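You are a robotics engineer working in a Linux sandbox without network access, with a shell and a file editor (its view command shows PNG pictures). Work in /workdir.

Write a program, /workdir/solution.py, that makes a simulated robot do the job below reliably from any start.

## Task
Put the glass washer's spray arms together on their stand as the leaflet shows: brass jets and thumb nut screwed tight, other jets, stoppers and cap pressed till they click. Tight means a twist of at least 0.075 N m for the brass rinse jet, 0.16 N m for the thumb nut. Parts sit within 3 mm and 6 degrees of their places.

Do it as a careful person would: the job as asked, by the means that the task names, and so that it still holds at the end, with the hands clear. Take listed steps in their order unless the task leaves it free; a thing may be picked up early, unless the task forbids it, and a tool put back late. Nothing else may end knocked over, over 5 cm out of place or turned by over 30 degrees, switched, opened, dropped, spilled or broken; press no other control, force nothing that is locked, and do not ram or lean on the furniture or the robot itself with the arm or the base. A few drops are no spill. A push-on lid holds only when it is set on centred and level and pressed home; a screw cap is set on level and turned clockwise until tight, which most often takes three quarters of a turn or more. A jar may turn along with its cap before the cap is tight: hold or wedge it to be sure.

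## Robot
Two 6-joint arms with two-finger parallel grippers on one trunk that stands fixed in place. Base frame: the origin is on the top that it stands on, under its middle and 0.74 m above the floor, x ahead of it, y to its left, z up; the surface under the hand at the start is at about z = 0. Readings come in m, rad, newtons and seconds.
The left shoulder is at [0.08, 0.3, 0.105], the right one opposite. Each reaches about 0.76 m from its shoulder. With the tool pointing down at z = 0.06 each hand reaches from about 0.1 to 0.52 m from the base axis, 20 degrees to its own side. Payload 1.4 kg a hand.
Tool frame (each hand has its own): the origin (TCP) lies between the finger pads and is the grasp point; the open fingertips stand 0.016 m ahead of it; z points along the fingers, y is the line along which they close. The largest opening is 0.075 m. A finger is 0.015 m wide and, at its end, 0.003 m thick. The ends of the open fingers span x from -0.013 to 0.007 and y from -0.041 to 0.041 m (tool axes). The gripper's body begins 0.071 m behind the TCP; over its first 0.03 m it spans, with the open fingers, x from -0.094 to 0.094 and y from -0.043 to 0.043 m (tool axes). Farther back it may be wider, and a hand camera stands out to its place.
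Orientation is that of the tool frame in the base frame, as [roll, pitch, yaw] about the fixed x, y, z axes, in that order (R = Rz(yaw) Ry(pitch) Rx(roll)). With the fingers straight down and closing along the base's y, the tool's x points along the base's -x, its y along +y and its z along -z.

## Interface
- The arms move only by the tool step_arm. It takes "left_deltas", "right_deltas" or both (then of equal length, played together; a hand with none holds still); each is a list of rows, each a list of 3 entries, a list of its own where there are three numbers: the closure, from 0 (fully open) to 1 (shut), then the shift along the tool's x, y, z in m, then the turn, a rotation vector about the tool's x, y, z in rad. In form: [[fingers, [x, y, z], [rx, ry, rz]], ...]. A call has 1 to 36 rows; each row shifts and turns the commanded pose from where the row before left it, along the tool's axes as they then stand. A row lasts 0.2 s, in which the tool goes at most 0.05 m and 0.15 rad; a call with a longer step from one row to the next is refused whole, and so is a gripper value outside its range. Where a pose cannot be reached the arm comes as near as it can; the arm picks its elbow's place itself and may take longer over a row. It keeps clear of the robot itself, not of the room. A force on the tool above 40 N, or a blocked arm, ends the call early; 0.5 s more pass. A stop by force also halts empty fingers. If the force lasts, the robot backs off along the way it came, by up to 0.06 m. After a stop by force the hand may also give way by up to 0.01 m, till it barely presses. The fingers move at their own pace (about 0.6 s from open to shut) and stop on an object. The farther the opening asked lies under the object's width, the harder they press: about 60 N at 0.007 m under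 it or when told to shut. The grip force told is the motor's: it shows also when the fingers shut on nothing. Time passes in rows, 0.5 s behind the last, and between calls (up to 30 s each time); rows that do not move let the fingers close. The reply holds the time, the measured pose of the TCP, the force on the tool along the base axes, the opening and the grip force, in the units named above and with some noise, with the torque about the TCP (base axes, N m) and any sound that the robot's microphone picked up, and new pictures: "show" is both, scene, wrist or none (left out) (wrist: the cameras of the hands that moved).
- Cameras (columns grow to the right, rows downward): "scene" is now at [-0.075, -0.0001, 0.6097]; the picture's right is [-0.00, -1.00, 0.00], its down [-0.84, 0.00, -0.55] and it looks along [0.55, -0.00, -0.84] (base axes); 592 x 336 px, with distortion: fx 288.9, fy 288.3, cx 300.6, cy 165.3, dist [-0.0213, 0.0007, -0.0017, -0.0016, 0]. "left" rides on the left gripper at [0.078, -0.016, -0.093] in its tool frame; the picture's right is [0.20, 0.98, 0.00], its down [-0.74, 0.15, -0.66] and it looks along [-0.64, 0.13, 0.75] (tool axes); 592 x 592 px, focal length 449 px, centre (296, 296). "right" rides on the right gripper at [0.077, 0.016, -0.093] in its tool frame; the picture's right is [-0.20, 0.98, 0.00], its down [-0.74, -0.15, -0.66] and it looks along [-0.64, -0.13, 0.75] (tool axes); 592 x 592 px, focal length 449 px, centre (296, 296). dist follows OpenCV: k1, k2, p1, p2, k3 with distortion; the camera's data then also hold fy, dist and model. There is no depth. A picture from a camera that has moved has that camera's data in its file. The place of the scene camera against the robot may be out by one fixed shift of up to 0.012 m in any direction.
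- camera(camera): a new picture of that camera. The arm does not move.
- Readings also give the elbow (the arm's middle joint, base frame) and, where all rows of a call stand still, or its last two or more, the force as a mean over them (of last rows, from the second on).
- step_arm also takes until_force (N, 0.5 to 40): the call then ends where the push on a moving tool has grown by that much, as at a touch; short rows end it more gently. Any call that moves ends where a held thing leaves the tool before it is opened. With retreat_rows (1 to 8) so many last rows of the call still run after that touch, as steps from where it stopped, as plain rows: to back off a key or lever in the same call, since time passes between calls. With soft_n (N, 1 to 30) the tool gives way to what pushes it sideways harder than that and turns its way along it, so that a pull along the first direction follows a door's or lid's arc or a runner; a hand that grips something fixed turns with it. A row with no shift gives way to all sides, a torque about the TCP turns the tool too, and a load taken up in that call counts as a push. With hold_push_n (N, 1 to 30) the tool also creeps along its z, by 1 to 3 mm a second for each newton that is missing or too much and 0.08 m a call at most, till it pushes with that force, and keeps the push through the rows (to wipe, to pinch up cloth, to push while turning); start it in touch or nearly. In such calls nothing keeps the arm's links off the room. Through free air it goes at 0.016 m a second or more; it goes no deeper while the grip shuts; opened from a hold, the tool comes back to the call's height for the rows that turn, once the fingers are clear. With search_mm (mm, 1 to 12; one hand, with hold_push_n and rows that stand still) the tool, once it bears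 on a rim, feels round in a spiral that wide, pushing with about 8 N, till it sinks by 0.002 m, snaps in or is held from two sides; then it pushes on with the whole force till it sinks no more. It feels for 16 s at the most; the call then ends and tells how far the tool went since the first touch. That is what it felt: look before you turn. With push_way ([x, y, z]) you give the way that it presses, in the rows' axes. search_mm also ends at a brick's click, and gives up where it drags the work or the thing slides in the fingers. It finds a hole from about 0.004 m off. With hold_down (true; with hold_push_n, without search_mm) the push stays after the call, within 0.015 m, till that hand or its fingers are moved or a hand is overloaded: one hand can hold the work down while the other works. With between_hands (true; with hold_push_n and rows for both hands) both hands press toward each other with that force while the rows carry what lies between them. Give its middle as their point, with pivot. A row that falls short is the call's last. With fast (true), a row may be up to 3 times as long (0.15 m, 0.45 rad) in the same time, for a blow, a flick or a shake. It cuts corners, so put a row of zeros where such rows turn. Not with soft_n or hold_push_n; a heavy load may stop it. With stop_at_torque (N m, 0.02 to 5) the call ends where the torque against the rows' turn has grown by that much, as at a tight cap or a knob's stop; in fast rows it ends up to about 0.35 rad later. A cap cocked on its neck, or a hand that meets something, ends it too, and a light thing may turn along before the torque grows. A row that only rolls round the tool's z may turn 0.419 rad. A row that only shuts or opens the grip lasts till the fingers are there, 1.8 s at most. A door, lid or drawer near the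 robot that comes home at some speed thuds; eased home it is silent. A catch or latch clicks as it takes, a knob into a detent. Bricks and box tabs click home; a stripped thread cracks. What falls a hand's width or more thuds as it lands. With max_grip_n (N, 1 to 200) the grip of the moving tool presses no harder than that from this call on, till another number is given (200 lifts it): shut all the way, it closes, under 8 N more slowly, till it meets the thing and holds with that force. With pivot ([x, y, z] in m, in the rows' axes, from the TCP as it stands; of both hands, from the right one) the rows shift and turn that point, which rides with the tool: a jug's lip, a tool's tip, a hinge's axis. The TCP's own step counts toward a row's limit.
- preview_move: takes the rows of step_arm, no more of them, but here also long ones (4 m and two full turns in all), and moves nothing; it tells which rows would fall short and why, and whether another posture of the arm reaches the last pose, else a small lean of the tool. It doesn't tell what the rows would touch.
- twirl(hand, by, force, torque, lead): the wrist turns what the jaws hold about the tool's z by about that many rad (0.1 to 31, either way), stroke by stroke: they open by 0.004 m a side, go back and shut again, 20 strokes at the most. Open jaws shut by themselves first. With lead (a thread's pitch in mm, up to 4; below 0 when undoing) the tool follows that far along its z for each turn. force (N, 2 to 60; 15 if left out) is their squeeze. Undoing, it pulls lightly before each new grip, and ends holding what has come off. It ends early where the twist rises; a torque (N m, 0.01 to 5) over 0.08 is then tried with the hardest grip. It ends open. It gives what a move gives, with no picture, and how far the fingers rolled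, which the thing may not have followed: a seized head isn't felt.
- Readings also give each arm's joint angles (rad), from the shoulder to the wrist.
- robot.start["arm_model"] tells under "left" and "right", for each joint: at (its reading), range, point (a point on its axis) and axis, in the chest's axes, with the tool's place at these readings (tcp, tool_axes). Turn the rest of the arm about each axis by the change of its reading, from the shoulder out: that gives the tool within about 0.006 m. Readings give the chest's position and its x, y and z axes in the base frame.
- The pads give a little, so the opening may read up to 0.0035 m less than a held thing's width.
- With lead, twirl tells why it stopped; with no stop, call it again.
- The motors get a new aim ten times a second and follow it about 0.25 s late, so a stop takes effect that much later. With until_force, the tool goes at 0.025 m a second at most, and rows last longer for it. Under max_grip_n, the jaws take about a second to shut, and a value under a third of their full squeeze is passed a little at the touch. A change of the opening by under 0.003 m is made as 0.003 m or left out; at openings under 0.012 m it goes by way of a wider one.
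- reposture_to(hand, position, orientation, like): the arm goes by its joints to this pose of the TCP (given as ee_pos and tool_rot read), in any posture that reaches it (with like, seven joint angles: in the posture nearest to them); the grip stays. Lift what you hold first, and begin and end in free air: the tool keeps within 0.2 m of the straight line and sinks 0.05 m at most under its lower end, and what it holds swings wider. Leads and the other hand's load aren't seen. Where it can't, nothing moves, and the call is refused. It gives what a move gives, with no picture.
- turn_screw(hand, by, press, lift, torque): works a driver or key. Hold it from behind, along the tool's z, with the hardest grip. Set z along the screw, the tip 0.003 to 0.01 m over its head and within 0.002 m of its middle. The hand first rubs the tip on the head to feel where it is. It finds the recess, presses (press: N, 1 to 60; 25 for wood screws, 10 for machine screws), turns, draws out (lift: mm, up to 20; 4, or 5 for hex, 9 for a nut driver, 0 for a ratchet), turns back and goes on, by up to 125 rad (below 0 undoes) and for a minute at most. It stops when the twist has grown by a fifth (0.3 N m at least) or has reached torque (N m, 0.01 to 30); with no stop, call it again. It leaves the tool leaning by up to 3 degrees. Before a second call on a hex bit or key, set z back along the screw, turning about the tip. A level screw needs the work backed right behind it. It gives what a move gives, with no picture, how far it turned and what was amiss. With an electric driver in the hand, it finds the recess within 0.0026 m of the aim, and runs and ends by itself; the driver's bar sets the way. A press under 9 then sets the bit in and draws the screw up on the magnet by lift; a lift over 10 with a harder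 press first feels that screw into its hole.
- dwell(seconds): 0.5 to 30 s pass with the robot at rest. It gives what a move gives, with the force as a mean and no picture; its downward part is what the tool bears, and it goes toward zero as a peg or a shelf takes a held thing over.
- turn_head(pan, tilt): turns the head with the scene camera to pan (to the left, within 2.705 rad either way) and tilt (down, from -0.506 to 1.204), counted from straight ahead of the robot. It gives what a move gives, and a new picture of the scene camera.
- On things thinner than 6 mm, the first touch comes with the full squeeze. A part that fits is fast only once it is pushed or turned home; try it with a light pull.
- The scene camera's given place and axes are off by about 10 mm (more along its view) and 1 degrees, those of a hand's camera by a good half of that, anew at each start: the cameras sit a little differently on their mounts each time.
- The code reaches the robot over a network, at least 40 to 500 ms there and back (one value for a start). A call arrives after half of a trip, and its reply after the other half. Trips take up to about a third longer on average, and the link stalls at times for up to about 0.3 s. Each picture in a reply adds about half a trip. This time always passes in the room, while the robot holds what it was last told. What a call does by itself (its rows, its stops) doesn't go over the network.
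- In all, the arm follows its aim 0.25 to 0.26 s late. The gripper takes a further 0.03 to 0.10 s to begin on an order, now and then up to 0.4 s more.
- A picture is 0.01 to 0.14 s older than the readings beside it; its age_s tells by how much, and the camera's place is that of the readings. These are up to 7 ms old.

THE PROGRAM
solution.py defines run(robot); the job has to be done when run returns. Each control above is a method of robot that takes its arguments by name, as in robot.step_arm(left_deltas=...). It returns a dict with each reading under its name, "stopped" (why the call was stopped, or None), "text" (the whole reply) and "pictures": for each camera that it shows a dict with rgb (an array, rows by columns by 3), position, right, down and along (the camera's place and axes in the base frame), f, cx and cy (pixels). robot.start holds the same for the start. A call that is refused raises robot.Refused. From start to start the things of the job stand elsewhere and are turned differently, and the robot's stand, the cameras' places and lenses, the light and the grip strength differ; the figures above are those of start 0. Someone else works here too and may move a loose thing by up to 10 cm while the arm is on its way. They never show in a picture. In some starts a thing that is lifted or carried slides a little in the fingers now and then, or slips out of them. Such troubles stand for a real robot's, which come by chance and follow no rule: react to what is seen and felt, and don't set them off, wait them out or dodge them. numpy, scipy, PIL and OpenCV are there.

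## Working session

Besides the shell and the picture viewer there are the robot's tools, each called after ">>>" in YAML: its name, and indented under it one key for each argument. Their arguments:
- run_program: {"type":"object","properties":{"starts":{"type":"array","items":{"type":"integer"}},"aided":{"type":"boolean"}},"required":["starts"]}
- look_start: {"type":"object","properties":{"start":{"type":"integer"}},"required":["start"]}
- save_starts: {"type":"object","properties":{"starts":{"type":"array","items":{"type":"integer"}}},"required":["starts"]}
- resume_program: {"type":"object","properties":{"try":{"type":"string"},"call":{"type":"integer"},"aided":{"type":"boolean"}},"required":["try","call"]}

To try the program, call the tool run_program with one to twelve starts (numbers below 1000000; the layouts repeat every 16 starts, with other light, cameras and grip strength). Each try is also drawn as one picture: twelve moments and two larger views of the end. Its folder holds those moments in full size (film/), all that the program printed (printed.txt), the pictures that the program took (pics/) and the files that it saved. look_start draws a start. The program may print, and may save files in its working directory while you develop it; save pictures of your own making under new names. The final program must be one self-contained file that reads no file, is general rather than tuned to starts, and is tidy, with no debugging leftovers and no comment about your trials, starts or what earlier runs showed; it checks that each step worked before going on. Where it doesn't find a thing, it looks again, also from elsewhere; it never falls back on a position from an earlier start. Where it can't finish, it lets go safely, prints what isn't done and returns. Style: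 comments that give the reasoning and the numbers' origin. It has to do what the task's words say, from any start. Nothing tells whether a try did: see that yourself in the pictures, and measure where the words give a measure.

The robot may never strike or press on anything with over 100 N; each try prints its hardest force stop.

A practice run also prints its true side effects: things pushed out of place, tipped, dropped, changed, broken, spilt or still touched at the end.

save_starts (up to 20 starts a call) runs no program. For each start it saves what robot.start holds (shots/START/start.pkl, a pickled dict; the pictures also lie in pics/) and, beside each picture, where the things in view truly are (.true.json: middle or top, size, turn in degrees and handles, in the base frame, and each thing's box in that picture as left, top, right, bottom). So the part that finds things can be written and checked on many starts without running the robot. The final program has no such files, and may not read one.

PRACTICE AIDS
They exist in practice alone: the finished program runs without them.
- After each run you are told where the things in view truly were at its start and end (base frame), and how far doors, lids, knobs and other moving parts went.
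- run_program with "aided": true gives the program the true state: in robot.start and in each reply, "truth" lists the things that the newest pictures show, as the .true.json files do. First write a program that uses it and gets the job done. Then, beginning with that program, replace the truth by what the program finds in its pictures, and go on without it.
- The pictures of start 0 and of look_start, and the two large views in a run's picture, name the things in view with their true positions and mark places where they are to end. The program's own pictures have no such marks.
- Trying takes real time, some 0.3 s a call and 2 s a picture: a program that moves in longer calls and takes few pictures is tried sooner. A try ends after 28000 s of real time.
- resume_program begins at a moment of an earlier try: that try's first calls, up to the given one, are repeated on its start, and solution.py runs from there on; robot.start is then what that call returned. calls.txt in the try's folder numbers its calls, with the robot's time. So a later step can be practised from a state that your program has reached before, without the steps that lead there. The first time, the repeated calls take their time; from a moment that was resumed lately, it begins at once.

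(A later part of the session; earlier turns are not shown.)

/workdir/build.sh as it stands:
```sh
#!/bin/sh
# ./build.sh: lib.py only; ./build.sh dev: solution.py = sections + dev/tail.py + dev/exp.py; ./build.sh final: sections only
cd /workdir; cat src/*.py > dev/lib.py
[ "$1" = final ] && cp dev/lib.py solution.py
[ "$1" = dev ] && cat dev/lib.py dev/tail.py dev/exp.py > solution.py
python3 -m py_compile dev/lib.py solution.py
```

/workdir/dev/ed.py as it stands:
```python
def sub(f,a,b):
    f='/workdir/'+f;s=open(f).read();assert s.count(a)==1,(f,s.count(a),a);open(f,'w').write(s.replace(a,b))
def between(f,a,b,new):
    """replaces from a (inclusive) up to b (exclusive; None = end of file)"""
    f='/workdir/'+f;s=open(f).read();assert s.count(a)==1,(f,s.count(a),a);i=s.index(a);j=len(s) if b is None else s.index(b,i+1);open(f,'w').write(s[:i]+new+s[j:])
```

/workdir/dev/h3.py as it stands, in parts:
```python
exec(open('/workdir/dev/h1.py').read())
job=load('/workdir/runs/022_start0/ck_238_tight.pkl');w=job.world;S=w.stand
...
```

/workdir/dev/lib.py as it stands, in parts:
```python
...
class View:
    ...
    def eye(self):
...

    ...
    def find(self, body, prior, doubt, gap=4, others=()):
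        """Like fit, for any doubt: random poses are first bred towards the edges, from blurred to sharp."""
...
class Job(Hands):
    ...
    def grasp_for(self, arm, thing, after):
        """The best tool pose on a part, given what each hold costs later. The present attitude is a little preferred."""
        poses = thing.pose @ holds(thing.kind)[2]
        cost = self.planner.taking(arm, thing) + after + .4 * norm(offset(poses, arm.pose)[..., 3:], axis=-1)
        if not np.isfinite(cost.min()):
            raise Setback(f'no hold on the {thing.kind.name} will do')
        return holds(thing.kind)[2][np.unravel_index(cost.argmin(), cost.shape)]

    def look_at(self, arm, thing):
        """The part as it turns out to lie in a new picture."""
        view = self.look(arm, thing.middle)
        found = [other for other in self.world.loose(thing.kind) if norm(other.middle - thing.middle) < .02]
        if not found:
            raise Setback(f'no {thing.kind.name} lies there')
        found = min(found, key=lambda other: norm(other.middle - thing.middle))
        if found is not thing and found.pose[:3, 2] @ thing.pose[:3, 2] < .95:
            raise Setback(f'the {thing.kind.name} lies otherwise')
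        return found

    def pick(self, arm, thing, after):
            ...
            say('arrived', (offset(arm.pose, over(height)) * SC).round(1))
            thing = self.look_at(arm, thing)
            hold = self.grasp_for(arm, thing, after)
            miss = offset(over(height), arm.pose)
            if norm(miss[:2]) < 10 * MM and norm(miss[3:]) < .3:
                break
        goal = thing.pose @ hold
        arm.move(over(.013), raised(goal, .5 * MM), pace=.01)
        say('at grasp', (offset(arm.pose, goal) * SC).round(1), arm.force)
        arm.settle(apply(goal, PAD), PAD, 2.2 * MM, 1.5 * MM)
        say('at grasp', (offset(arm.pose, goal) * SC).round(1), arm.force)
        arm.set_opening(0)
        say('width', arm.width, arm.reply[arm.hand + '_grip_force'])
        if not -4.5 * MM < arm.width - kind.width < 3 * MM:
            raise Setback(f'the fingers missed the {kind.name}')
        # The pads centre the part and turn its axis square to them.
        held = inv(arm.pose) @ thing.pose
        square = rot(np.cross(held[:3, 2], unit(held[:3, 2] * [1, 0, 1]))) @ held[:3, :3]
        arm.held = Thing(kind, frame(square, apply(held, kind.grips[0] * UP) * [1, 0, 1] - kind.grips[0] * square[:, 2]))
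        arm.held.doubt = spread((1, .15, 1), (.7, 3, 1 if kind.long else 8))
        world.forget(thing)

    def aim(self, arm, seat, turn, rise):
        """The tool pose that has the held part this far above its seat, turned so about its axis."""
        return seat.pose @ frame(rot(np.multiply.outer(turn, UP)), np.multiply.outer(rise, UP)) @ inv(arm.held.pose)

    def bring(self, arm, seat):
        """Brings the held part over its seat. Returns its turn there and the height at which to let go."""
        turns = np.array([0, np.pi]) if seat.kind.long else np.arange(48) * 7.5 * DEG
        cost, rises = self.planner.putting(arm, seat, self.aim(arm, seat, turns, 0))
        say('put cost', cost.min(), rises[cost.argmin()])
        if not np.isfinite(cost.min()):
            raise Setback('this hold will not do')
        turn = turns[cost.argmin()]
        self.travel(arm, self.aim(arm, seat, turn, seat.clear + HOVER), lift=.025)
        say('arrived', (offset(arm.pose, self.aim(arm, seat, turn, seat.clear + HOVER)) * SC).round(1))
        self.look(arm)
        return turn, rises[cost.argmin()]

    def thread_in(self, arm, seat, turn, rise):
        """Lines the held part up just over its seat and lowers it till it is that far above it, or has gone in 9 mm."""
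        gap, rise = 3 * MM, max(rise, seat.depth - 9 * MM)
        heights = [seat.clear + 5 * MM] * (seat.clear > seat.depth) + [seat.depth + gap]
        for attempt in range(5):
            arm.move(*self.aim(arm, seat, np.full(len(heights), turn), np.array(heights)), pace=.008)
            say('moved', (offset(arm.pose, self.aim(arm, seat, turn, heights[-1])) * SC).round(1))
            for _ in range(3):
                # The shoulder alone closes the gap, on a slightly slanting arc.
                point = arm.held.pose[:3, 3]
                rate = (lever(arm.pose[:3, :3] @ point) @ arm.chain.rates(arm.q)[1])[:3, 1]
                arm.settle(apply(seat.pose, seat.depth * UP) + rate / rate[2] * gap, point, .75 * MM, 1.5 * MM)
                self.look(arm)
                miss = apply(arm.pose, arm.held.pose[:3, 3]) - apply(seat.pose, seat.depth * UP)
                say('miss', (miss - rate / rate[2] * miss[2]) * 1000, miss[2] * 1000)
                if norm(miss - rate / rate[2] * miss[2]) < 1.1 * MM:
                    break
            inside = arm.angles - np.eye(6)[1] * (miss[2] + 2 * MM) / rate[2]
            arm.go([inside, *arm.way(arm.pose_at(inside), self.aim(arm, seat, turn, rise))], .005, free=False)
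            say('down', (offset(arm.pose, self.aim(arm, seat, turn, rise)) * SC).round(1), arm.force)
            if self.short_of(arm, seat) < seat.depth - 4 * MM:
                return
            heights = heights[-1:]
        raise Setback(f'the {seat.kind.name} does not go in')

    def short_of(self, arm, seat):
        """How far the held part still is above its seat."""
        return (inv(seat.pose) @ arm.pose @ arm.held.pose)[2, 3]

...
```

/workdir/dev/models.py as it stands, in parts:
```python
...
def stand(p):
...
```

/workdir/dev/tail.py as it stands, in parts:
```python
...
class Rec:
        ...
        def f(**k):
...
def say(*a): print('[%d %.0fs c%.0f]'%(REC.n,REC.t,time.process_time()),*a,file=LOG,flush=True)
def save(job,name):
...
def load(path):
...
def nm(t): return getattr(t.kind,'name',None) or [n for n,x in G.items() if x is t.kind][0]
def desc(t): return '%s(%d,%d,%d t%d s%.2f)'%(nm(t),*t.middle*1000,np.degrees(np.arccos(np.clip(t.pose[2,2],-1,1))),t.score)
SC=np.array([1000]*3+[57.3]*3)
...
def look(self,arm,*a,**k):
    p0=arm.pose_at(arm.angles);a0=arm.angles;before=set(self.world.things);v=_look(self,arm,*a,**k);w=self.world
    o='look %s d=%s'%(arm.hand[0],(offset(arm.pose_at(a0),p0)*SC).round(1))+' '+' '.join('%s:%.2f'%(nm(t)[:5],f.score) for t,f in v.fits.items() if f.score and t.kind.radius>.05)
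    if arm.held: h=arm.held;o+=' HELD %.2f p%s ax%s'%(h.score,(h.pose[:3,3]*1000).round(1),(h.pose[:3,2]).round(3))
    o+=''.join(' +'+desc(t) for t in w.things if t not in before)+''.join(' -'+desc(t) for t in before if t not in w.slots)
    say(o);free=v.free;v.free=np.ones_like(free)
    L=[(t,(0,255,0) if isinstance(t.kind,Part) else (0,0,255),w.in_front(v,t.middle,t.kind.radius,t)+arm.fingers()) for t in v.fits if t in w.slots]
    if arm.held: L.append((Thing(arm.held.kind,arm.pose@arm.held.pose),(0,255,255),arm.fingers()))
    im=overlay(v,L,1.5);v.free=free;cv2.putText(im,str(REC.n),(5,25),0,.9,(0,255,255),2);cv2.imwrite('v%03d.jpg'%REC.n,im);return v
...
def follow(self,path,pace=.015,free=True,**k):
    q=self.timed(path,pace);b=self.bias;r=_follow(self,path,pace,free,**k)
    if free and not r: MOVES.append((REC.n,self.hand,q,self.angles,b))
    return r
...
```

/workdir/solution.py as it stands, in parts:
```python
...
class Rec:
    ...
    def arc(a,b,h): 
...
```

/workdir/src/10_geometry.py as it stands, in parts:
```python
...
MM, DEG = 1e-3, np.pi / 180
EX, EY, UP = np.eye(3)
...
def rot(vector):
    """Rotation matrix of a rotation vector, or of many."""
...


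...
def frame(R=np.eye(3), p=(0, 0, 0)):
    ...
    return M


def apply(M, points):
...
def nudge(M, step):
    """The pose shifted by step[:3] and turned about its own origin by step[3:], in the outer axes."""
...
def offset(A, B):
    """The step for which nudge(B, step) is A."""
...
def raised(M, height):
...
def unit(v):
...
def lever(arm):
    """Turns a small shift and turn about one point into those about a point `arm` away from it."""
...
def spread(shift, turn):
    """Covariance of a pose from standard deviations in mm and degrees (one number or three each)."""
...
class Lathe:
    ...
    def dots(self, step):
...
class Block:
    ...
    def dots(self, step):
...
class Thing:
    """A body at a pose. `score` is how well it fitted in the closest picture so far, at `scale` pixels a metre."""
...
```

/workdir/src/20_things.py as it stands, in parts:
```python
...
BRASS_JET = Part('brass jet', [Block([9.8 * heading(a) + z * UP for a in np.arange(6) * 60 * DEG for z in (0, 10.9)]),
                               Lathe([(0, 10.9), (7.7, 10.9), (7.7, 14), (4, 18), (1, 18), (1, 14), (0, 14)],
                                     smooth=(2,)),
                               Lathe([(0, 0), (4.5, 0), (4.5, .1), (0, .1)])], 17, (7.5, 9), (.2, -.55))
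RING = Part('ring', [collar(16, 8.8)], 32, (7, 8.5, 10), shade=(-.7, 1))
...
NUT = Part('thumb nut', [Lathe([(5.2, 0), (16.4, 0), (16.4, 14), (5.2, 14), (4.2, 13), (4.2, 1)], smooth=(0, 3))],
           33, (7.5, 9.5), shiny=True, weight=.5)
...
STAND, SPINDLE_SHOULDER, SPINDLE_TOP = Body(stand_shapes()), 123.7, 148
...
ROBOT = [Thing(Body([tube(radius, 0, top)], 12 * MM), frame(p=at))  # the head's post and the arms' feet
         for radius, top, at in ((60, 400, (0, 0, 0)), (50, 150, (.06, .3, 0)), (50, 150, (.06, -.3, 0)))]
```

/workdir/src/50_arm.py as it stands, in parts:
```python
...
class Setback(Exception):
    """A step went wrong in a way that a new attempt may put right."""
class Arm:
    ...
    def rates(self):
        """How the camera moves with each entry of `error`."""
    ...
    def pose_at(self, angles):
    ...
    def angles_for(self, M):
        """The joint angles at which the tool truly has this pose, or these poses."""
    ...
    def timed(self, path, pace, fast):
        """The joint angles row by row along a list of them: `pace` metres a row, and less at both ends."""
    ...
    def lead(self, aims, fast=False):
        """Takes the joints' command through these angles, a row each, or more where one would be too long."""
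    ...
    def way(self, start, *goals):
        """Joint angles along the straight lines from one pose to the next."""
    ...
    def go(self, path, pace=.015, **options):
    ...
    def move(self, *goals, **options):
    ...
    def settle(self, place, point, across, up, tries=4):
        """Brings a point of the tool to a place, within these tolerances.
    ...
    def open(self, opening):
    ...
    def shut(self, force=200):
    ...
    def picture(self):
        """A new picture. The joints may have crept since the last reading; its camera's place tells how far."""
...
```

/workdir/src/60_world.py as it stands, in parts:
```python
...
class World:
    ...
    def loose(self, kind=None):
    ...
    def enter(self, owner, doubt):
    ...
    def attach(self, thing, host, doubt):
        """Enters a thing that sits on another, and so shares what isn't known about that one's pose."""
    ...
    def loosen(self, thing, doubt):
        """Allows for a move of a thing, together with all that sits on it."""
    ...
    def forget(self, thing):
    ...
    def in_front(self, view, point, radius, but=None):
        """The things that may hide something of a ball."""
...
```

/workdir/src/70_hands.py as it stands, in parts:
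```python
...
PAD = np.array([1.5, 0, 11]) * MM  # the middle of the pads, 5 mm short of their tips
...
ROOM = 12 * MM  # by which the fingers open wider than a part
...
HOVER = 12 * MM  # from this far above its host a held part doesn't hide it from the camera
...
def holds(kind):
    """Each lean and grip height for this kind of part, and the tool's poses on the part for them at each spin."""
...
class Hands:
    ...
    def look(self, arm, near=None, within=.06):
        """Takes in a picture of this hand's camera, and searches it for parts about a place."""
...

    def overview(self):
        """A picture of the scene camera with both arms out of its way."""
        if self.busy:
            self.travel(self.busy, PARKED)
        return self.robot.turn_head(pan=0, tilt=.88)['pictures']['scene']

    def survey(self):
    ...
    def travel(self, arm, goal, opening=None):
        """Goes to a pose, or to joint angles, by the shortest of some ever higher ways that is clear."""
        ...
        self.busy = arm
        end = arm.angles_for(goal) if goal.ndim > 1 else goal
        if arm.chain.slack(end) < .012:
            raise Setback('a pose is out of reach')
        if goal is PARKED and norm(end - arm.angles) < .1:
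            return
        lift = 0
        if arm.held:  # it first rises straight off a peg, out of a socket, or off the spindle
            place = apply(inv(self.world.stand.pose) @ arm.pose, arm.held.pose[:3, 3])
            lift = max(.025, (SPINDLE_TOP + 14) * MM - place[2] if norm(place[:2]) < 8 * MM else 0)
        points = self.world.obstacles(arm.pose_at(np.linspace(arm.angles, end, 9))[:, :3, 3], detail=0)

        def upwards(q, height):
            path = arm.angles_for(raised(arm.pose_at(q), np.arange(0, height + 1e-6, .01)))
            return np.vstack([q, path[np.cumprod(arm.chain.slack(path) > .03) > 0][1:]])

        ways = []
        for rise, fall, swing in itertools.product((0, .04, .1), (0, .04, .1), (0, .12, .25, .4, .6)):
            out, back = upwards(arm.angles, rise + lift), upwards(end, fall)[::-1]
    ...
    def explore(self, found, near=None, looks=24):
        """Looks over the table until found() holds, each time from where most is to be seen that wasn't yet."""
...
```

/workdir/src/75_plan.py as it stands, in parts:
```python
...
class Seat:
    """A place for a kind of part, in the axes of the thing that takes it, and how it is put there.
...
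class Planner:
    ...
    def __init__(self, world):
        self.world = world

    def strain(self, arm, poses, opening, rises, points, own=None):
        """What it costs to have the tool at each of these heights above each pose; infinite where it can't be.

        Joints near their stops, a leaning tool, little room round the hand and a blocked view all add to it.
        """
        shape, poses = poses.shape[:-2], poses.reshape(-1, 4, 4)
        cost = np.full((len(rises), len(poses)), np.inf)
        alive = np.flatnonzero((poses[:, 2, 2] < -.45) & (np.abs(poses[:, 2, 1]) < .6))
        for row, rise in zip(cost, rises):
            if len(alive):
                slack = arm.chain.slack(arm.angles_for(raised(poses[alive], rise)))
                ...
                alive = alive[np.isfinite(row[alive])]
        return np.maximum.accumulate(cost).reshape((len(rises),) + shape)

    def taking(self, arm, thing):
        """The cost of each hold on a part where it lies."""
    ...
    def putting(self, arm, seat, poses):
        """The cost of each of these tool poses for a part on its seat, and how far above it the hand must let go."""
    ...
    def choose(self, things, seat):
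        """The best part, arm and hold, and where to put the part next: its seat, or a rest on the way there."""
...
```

```bash
cd /workdir && cat > src/80_job.py <<'E'


# ---------------------------------------------------------------- the job

class Unfinished(Exception):
    """A part could not be put in its place."""


class Job(Hands):
    def __init__(self, robot):
        super().__init__(robot)
        self.planner = self.trying = self.stuck = None
        self.last_seen = {}

    def grasp_for(self, arm, thing, after):
        """The best tool pose on a part, given what each hold costs later. The present attitude is a little preferred."""
        poses = thing.pose @ holds(thing.kind)[2]
        cost = self.planner.taking(arm, thing) + after + .4 * norm(offset(poses, arm.pose)[..., 3:], axis=-1)
        if not np.isfinite(cost.min()):
            raise Setback(f'no hold on the {thing.kind.name} will do')
        best = np.unravel_index(cost.argmin(), cost.shape)
        self.trying = arm, poses[best]
        return holds(thing.kind)[2][best]

    def look_at(self, arm, thing):
        """The part as it turns out to lie in a new picture."""
        view = self.look(arm, thing.middle)
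        found = [other for other in self.world.loose(thing.kind) if norm(other.middle - thing.middle) < .025
                 and other in view.fits and view.fits[other].score > (.33 if other.kind.long else .42)]
        if not found:
            if thing in self.world.slots:
                self.world.forget(thing)
            self.trying = None
            raise Setback(f'no {thing.kind.name} lies there')
        found = min(found, key=lambda other: norm(other.middle - thing.middle))
        if found is not thing and found.pose[:3, 2] @ thing.pose[:3, 2] < .95:
            self.trying = None
            raise Setback(f'the {thing.kind.name} lies otherwise')
        return found

    def pick(self, arm, thing, after):
        kind = thing.kind

        def over(height):
            """The grasp, raised till the pads are that far above the part, or above the spindle that it is on."""
            top = thing.dots[norm(thing.dots - thing.middle, axis=1) < .03, 2].max()
            if self.on_spindle(thing.pose):
                top, height = SPINDLE_TOP * MM, height / 2
            return raised(thing.pose @ hold, top + height - apply(thing.pose @ hold, PAD)[2])

        hold, self.last_seen[kind] = self.grasp_for(arm, thing, after), thing.middle
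        for height in .03, .022, .022:
            self.travel(arm, over(height), kind.width + ROOM)
            say('arrived', (offset(arm.pose, over(height)) * SC).round(1))
            thing = self.look_at(arm, thing)
            hold = self.grasp_for(arm, thing, after)
            miss = offset(over(height), arm.pose)
            if norm(miss[:2]) < 10 * MM and norm(miss[3:]) < .3:
                break
        goal = thing.pose @ hold
        self.world.forget(thing)
        arm.move(over(.013), raised(goal, .5 * MM), pace=.01)
        arm.settle(apply(goal, PAD), PAD, 2.2 * MM, 1.5 * MM)
        say('at grasp', desc(thing), (offset(arm.pose, goal) * SC).round(1))
        arm.shut()
        say('width', arm.width, arm.reply[arm.hand + '_grip_force'])
        if not -4.5 * MM < arm.width - kind.width < 3 * MM:
            raise Setback(f'the fingers missed the {kind.name}')
        # The pads centre the part and turn its axis square to them.
        held = inv(arm.pose) @ thing.pose
        square = rot(np.cross(held[:3, 2], unit(held[:3, 2] * [1, 0, 1]))) @ held[:3, :3]
        arm.held = Thing(kind, frame(square, apply(held, kind.grips[0] * UP) * [1, 0, 1] - kind.grips[0] * square[:, 2]))
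        arm.held.doubt = spread((1, .15, 1), (.7, 3, 1 if kind.long else 8))

    def fetch(self, seat):
        """Picks up a part for this seat, and returns where to put it next."""
        known = functools.partial(self.world.loose, seat.kind)
        if not known():
            self.survey()
        if not known() and seat.kind in self.last_seen:
            self.explore(known, self.last_seen[seat.kind], 6)
        if not known() and not self.explore(known):
            raise Setback(f'no {seat.kind.name} is to be seen')
        things, self.stuck = [self.stuck] if self.stuck in known() else known(), None
        try:
            thing, arm, after, goal = self.planner.choose(things, seat)
        except Setback:  # they, or what seems to be in the way, may have been seen wrongly
            for thing in things:
                self.explore(lambda: False, thing.middle, 2)
            raise
        say('plan', desc(thing), arm.hand, goal.how)
        self.pick(arm, thing, after)
        return goal

    def aim(self, arm, seat, turn, rise):
        """The tool pose that has the held part this far above its seat, turned so about its axis."""
        return raised(seat.pose @ frame(rot(np.multiply.outer(turn, UP))), rise) @ inv(arm.held.pose)

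    def short_of(self, arm, seat):
        """How far the held part still is above its seat."""
        return (arm.pose @ arm.held.pose - seat.pose)[2, 3]

    def best_turn(self, arm, seat):
        """The cost of putting the held part on this seat, its turn there, and the height at which to let go."""
        turns = np.array([0, np.pi]) if seat.kind.long else np.arange(48) * 7.5 * DEG
        cost, rises = self.planner.putting(arm, seat, self.aim(arm, seat, turns, 0))
        return cost.min(), turns[cost.argmin()], rises[cost.argmin()]

    def bring(self, arm, seat):
        """Brings the held part over its seat. Returns its turn there and the height at which to let go."""
        for surveyed in False, True:
            cost, turn, rise = self.best_turn(arm, seat)
            if not np.isfinite(cost):
                raise Setback('this hold will not do')
            self.trying = arm, self.aim(arm, seat, turn, 0)
            self.travel(arm, self.aim(arm, seat, turn, seat.clear + HOVER))
            say('arrived', (offset(arm.pose, self.aim(arm, seat, turn, seat.clear + HOVER)) * SC).round(1), 'cost %.2f rise %d' % (cost, rise * 1000))
            fits = self.look(arm).fits
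            if surveyed or seat.how == 'rest' or any(fits[host].score > .38 and fits[host].all_round > .15
                                                     for host in (self.world.stand, seat.host) if host in fits):
                return turn, rise
            self.survey()

    def thread_in(self, arm, seat, turn, rise, push=0):
        """Lines the held part up just over its seat and lowers it till it is that far above it."""
        gap = 3 * MM
        heights = np.array([seat.clear + 5 * MM] * (seat.clear > seat.depth) + [seat.depth + gap])
        arm.move(*self.aim(arm, seat, np.full(len(heights), turn), heights), pace=.008)
        for _ in range(3):
            # The shoulder alone closes the gap, on a slightly slanting arc.
            point = arm.held.pose[:3, 3]
            rate = (lever(arm.pose[:3, :3] @ point) @ arm.chain.rates(arm.q)[1])[:3, 1]
            arm.settle(apply(seat.pose, seat.depth * UP) + rate / rate[2] * gap, point, .75 * MM, 1.5 * MM)
            self.look(arm)
            miss = apply(arm.pose, arm.held.pose[:3, 3]) - apply(seat.pose, seat.depth * UP)
            say('miss', (miss - rate / rate[2] * miss[2])[:2] * 1000, '%.1f' % (miss[2] * 1000))
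            if norm(miss - rate / rate[2] * miss[2]) < 1.1 * MM:
                break
        inside = arm.angles - np.eye(6)[1] * (miss[2] + 2 * MM) / rate[2]
        arm.go([inside, *arm.way(arm.pose_at(inside), self.aim(arm, seat, turn, rise))], .005, free=False, push=push)
        say('down', (offset(arm.pose, self.aim(arm, seat, turn, 0)) * SC).round(1))

    def let_go(self, arm, seat, turn, away=None):
        """Leaves the part on its seat, and checks that it isn't caught higher up."""
        world, thing = self.world, Thing(seat.kind, seat.pose @ frame(rot(turn * UP)))
        arm.open(seat.kind.width + .7 * ROOM)
        world.loosen(world.stand, spread((1, 1, 0), (0, 0, .4)))
        world.attach(thing, seat.host, spread((.3, .3, 1), (.4, .4, .6)))
        self.back_off(arm, away)
        view = self.look(arm)
        score = view.fits[thing].score if thing in view.fits else 0
        say('placed', 'z %.1f' % (1000 * (inv(world.stand.pose) @ thing.pose)[2, 3]), '%.2f' % score)
        if seat.how == 'slip':
            doubt, others = spread((.7, .7, 2), 2), world.in_front(view, thing.middle, seat.kind.radius, thing)
            fit = max((view.find(seat.kind, raised(thing.pose, height), doubt, 4, others)
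                       for height in np.arange(5 * MM, seat.depth + 4 * MM, 5 * MM)), key=lambda fit: fit.score)
            say('higher', '%.1f %.2f' % (1000 * (fit.pose - seat.pose)[2, 3], fit.score))
            if fit.score > max(score + .15, .5) and (fit.pose - seat.pose)[2, 3] > 3 * MM:
                world.forget(thing)
                self.stuck = world.enter(Thing(seat.kind, fit.pose), doubt)
                raise Setback(f'the {seat.kind.name} is caught above its place')
        return thing

    @staticmethod
    def back_off(arm, away=None):
        """Takes the open hand straight up from a part, as far as the arm can."""
        path = arm.angles_for(raised(arm.pose, np.linspace(0, .025, 6)[1:]) if away is None else
                              nudge(arm.pose, np.outer(np.linspace(0, 1, 12)[1:], offset(away, arm.pose))))
        path = path[np.cumprod(arm.chain.slack(path) > .012) > 0]
        if len(path):
            arm.follow(path)

    def rest(self, arm, seat):
        """Sets the part down on the table, to be taken anew."""
        turn, _ = self.bring(arm, seat)
        arm.move(self.aim(arm, seat, turn, 0), pace=.005, free=False, push=2)
        say('down', (offset(arm.pose, self.aim(arm, seat, turn, 0)) * SC).round(1))
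        pose = frame(seat.pose[:3, :3] @ rot(turn * UP), (arm.pose @ arm.held.pose)[:3, 3] - self.short_of(arm, seat) * UP)
        arm.open(seat.kind.width + ROOM)
        self.last_seen[seat.kind] = self.world.enter(Thing(seat.kind, pose), spread((2, 2, .5), (1, 1, 5))).middle
        self.back_off(arm)
        self.look(arm, pose[:3, 3])

    def slip(self, arm, seat):
        """Slips the part over the spindle, whose shoulder is the narrow place."""
        turn, rise = self.bring(arm, seat)
        top = arm.pose
        self.thread_in(arm, seat, turn, max(rise, seat.depth - 9 * MM))
        if self.short_of(arm, seat) > seat.depth - 4 * MM:
            raise Setback(f'the {seat.kind.name} does not go over the spindle')
        if self.short_of(arm, seat) > rise + 3 * MM:
            arm.move(self.aim(arm, seat, turn, rise), pace=.008, free=False)
            say('down', (offset(arm.pose, self.aim(arm, seat, turn, 0)) * SC).round(1))
        return self.let_go(arm, seat, turn, raised(top, -5 * MM))

    def press(self, arm, seat):
        """Presses the part home, harder each time up to the 30 N that a push fit may need, till it clicks."""
        turn, _ = self.bring(arm, seat)
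        arm.heard = ''
        self.thread_in(arm, seat, turn, 0)
        if self.short_of(arm, seat) > seat.depth - 4 * MM and not arm.heard:
            raise Setback(f'the {seat.kind.name} does not go in')
        slack = arm.command
        for force in 22, 30, 36:
            if 'snap' not in arm.heard:
                arm.lead(slack + np.outer([.5, 1, 1, 1, .5, 0], arm.load(force)))
                say('pressed', force, '%.1f' % (self.short_of(arm, seat) * 1000), arm.heard)
        if 'snap' not in arm.heard:
            raise Setback(f'the {seat.kind.name} does not click')
        return self.let_go(arm, seat, turn)

    def screw(self, arm, seat):
        turn, _ = self.bring(arm, seat)
        self.thread_in(arm, seat, turn, seat.depth - 5 * MM, 4)
        self.dbg = seat, turn
        save(self, 'screw ' + seat.kind.name)
        return self.tighten(arm, seat, turn)

    def tighten(self, arm, seat, turn):
        held, flat = arm.held, np.pi / 3
        held.pose[:2, 3] -= apply(held.pose, seat.kind.grips[0] * UP)[:2] * 0
        free = self.planner.sweep(arm, seat, self.aim(arm, seat, turn - np.arange(13) * flat / 4, 2 * MM))
        sweep = max(1, (free - 1) // 4) * flat
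        # Later holds have the same lean, but lie in the middle of the pads.
        R = held.pose[:3, :3]
        start = raised(seat.pose @ frame(rot(turn * UP)), 2.5 * MM) @ inv(frame(R, PAD * [0, 0, 1] - R @ (7.5 * MM * UP)))

        def turned(pose, first, last):
            turns = np.linspace(first, last, int(abs(last - first) / .1) + 2)[1:]
            return arm.angles_for(seat.pose @ frame(rot(np.outer(-turns, UP))) @ inv(seat.pose) @ pose)

        for stroke in range(12):
            arm.shut(10)
            arm.held, pose, widths = held, arm.pose, [arm.width]
            stops = [0, sweep] if stroke * sweep < 3.5 * np.pi else [0, sweep - .7, sweep - .35, sweep]
            for first, last in zip(stops, stops[1:]):
                arm.go(turned(pose, first, last), .04, free=False, push=4)
                widths.append(arm.width)
                say('turned', stroke, (offset(arm.pose @ held.pose, seat.pose) * SC).round(1), 'T', arm.torque, arm.width, arm.reply[arm.hand + '_grip_force'], 'e', ((arm.command - arm.q) * 1000).round(0))
            if max(widths - np.minimum.accumulate(widths)) > .7 * MM:
                return self.let_go(arm, seat, turn)
            arm.open(seat.kind.width + ROOM)
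            arm.go(turned(start, sweep, 0), .04, fast=True)
            say('back', (offset(arm.pose, start) * SC).round(1))
            arm.settle(apply(start, PAD), PAD, 1.5 * MM, 1.5 * MM)
            held.pose = inv(arm.pose) @ raised(seat.pose @ frame(rot(turn * UP)), 2.5 * MM)
        raise Unfinished('screw')

    def recover(self):
        """Keeps a part that is still held. An empty hand opens, backs off and looks what has become of its part."""
        arm = self.busy
        if self.trying:
            self.planner.failures.append(self.trying)
        if arm.held and arm.width > arm.held.kind.width - 6 * MM:
            return
        lost, place = arm.held, apply(arm.pose, PAD)
        if arm.opening == 0:
            arm.open(max(arm.width + ROOM, .03))
        if place[2] < .03 or lost:
            self.back_off(arm)
        self.look(arm, place, 1)
        if lost:
            self.last_seen[lost.kind] = place * [1, 1, 0]
            self.survey()

    def mount(self, seat):
        """Gets one part onto this seat, by way of rests if need be. A hold that fails three times is given up."""
        for _ in range(20):
            try:
                self.trying = None
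                if not self.busy.held:
                    goal, tries = self.fetch(seat), 0
                tries += 1
                if tries > 3:
                    goal = self.rest_for(self.busy)
                thing = getattr(self, goal.how)(self.busy, goal)
                if goal is seat:
                    return thing
            except Setback as trouble:
                say('SETBACK', trouble)
                self.recover()
        raise Unfinished(seat.kind.name)

    def rest_for(self, arm):
        """The rest that suits the present hold best; an upright one is preferred."""
        rests = self.planner.rests(arm.held.kind)
        return min(rests, key=lambda rest: self.best_turn(arm, rest)[0] + 2 * (rest is not rests[0]))
E
cat > /tmp/p2.py <<'E'
import sys;sys.path.insert(0,'/workdir/dev')
from ed import *
H='src/70_hands.py';P='src/75_plan.py'
sub(H,'''            place = apply(inv(self.world.stand.pose) @ arm.pose, arm.held.pose[:3, 3])
            lift = max(.025, (SPINDLE_TOP + 14) * MM - place[2] if norm(place[:2]) < 8 * MM else 0)
''','''            part = arm.pose @ arm.held.pose
            lift = max(.025, self.on_spindle(part) * ((SPINDLE_TOP + 14) * MM - part[2, 3]))
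''')
sub(H,'''    def overview(self):''','''    def on_spindle(self, pose):
        return norm((pose - self.world.stand.pose)[:2, 3]) < 8 * MM

    def overview(self):''')
sub(P,'''        self.world = world
''','''        self.world, self.failures = world, []
''')
sub(P,'''        return np.maximum.accumulate(cost).reshape''','''        for other, pose in self.failures:
            cost += 1.5 * (other is arm) * (norm(offset(poses, pose).reshape(-1, 2, 3), axis=2) < [.02, .5]).all(1)
        return np.maximum.accumulate(cost).reshape''')
sub(P,"little room round the hand and a blocked view all add to it.","little room round the hand, a blocked view and having gone wrong\n        before all add to it.")
sub('src/20_things.py',"(50, 150, (.06, .3, 0)), (50, 150, (.06, -.3, 0))","(52, 200, (.06, .3, 0)), (52, 200, (.06, -.3, 0))")
T='dev/tail.py'
sub(T,"q=self.timed(path,pace);","q=self.timed(path,pace,k.get('fast',False));")
sub(T,"' '.join('%s:%.2f'%(nm(t)[:5],f.score)","' '.join('%s:%.2f/%.2f'%(nm(t)[:5],f.score,f.all_round)")
E
python3 /tmp/p2.py; cat > dev/exp.py <<'E'
def experiment(robot):
    job=load('/workdir/runs/020_start0/ck_172_brass.pkl');w=job.world;S=w.stand;arm=job.arms[0];seat,turn,_=job.dbg
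    job.trying=job.stuck=None;job.last_seen={};job.planner.failures=[]
    rinse=seat.host
    job.screw(arm,seat);save(job,'b1')
    job.mount(Seat(BRASS_JET,'screw',rinse,(114.1,0,16.8),8,8));save(job,'b2')
    job.mount(Seat(RING,'slip',S,(0,0,113.5),123.7-113.5,148-113.5));save(job,'r3')
    seat=Seat(NUT,'screw',S,(0,0,123.7),148-123.7,148-123.7)
    Job.tighten=lambda *a:1
    job.mount(seat)
E
./build.sh dev; cat runs/020_start0/calls.txt | tail -3
```

```text
170 416.6 s step_arm
171 422.9 s step_arm
172 423.0 s camera
```

>>> resume_program:
  try: "020_start0"
  call: 172

```text
start 0: the program ran to its end; ended at 1139 s after 253 calls; force stops 0; side effects: wa nut is still touched; picture: runs/023_start0/film.png
truly, at the start (base frame, m): spray arm stand middle [0.325, -0.105, 0.074], turned -90.0 degrees; bearing ring middle [0.277, 0.379, 0.013], turned -76.0 degrees; bearing ring middle [0.333, 0.191, 0.013], turned 28.0 degrees; bearing ring middle [0.369, 0.134, 0.013], turned 164.0 degrees; spacer sleeve middle [0.447, 0.262, 0.019], turned -85.0 degrees; wash arm middle [0.325, 0.335, 0.032], turned 0.0 degrees; rinse arm middle [0.268, 0.22, 0.021], turned 103.0 degrees; drive jet middle [0.314, -0.539, 0.009], turned 84.0 degrees; wash jet middle [0.423, -0.502, 0.017], turned 110.0 degrees; wash jet middle [0.459, -0.37, 0.017], turned -27.0 degrees; wash jet middle [0.253, -0.375, 0.017], turned 70.0 degrees; wash jet middle [0.267, -0.321, 0.017], turned 116.0 degrees; drive jet middle [0.272, -0.451, 0.017], turned -96.0 degrees; end stopper middle [0.364, -0.47, 0.019], turned -178.0 degrees; end stopper middle [0.428, -0.424, 0.019], turned 156.0 degrees; brass rinse jet middle [0.269, -0.41, 0.017], turned -9.0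 degrees
truly, at the end (base frame, m): spray arm stand middle [0.325, -0.111, 0.074], turned -93.0 degrees; bearing ring middle [0.325, -0.111, 0.119], turned 107.0 degrees; spacer sleeve middle [0.325, -0.11, 0.076], turned -119.0 degrees; wash arm middle [0.325, -0.11, 0.053], turned -93.0 degrees; rinse arm middle [0.325, -0.111, 0.109], turned 86.0 degrees; wash jet middle [0.423, -0.502, 0.017], turned 110.0 degrees; wash jet middle [0.322, -0.162, 0.066], turned -45.0 degrees; wash jet middle [0.253, -0.375, 0.017], turned 70.0 degrees; wash jet middle [0.267, -0.321, 0.017], turned 116.0 degrees; drive jet middle [0.331, -0.006, 0.066], turned 87.0 degrees; end stopper middle [0.364, -0.47, 0.019], turned -178.0 degrees; end stopper middle [0.318, -0.24, 0.059], turned 7.0 degrees; brass rinse jet middle [0.383, -0.115, 0.121], turned 116.0 degrees; brass rinse jet middle [0.408, -0.118, 0.121], turned -55.0 degrees; brass rinse jet middle [0.505, -0.602, 0.012], turned -106.0 degrees; brass rinse jet middle [0.437, -0.118, 0.124], turned 118.0 degrees
Traceback (most recent call last):
  File "solution.py", line 1905, in experiment
    job.mount(seat)
    ~~~~~~~~~^^^^^^
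  File "solution.py", line 1831, in mount
    raise Unfinished(seat.kind.name)
<run_path>.Unfinished: thumb nut
```

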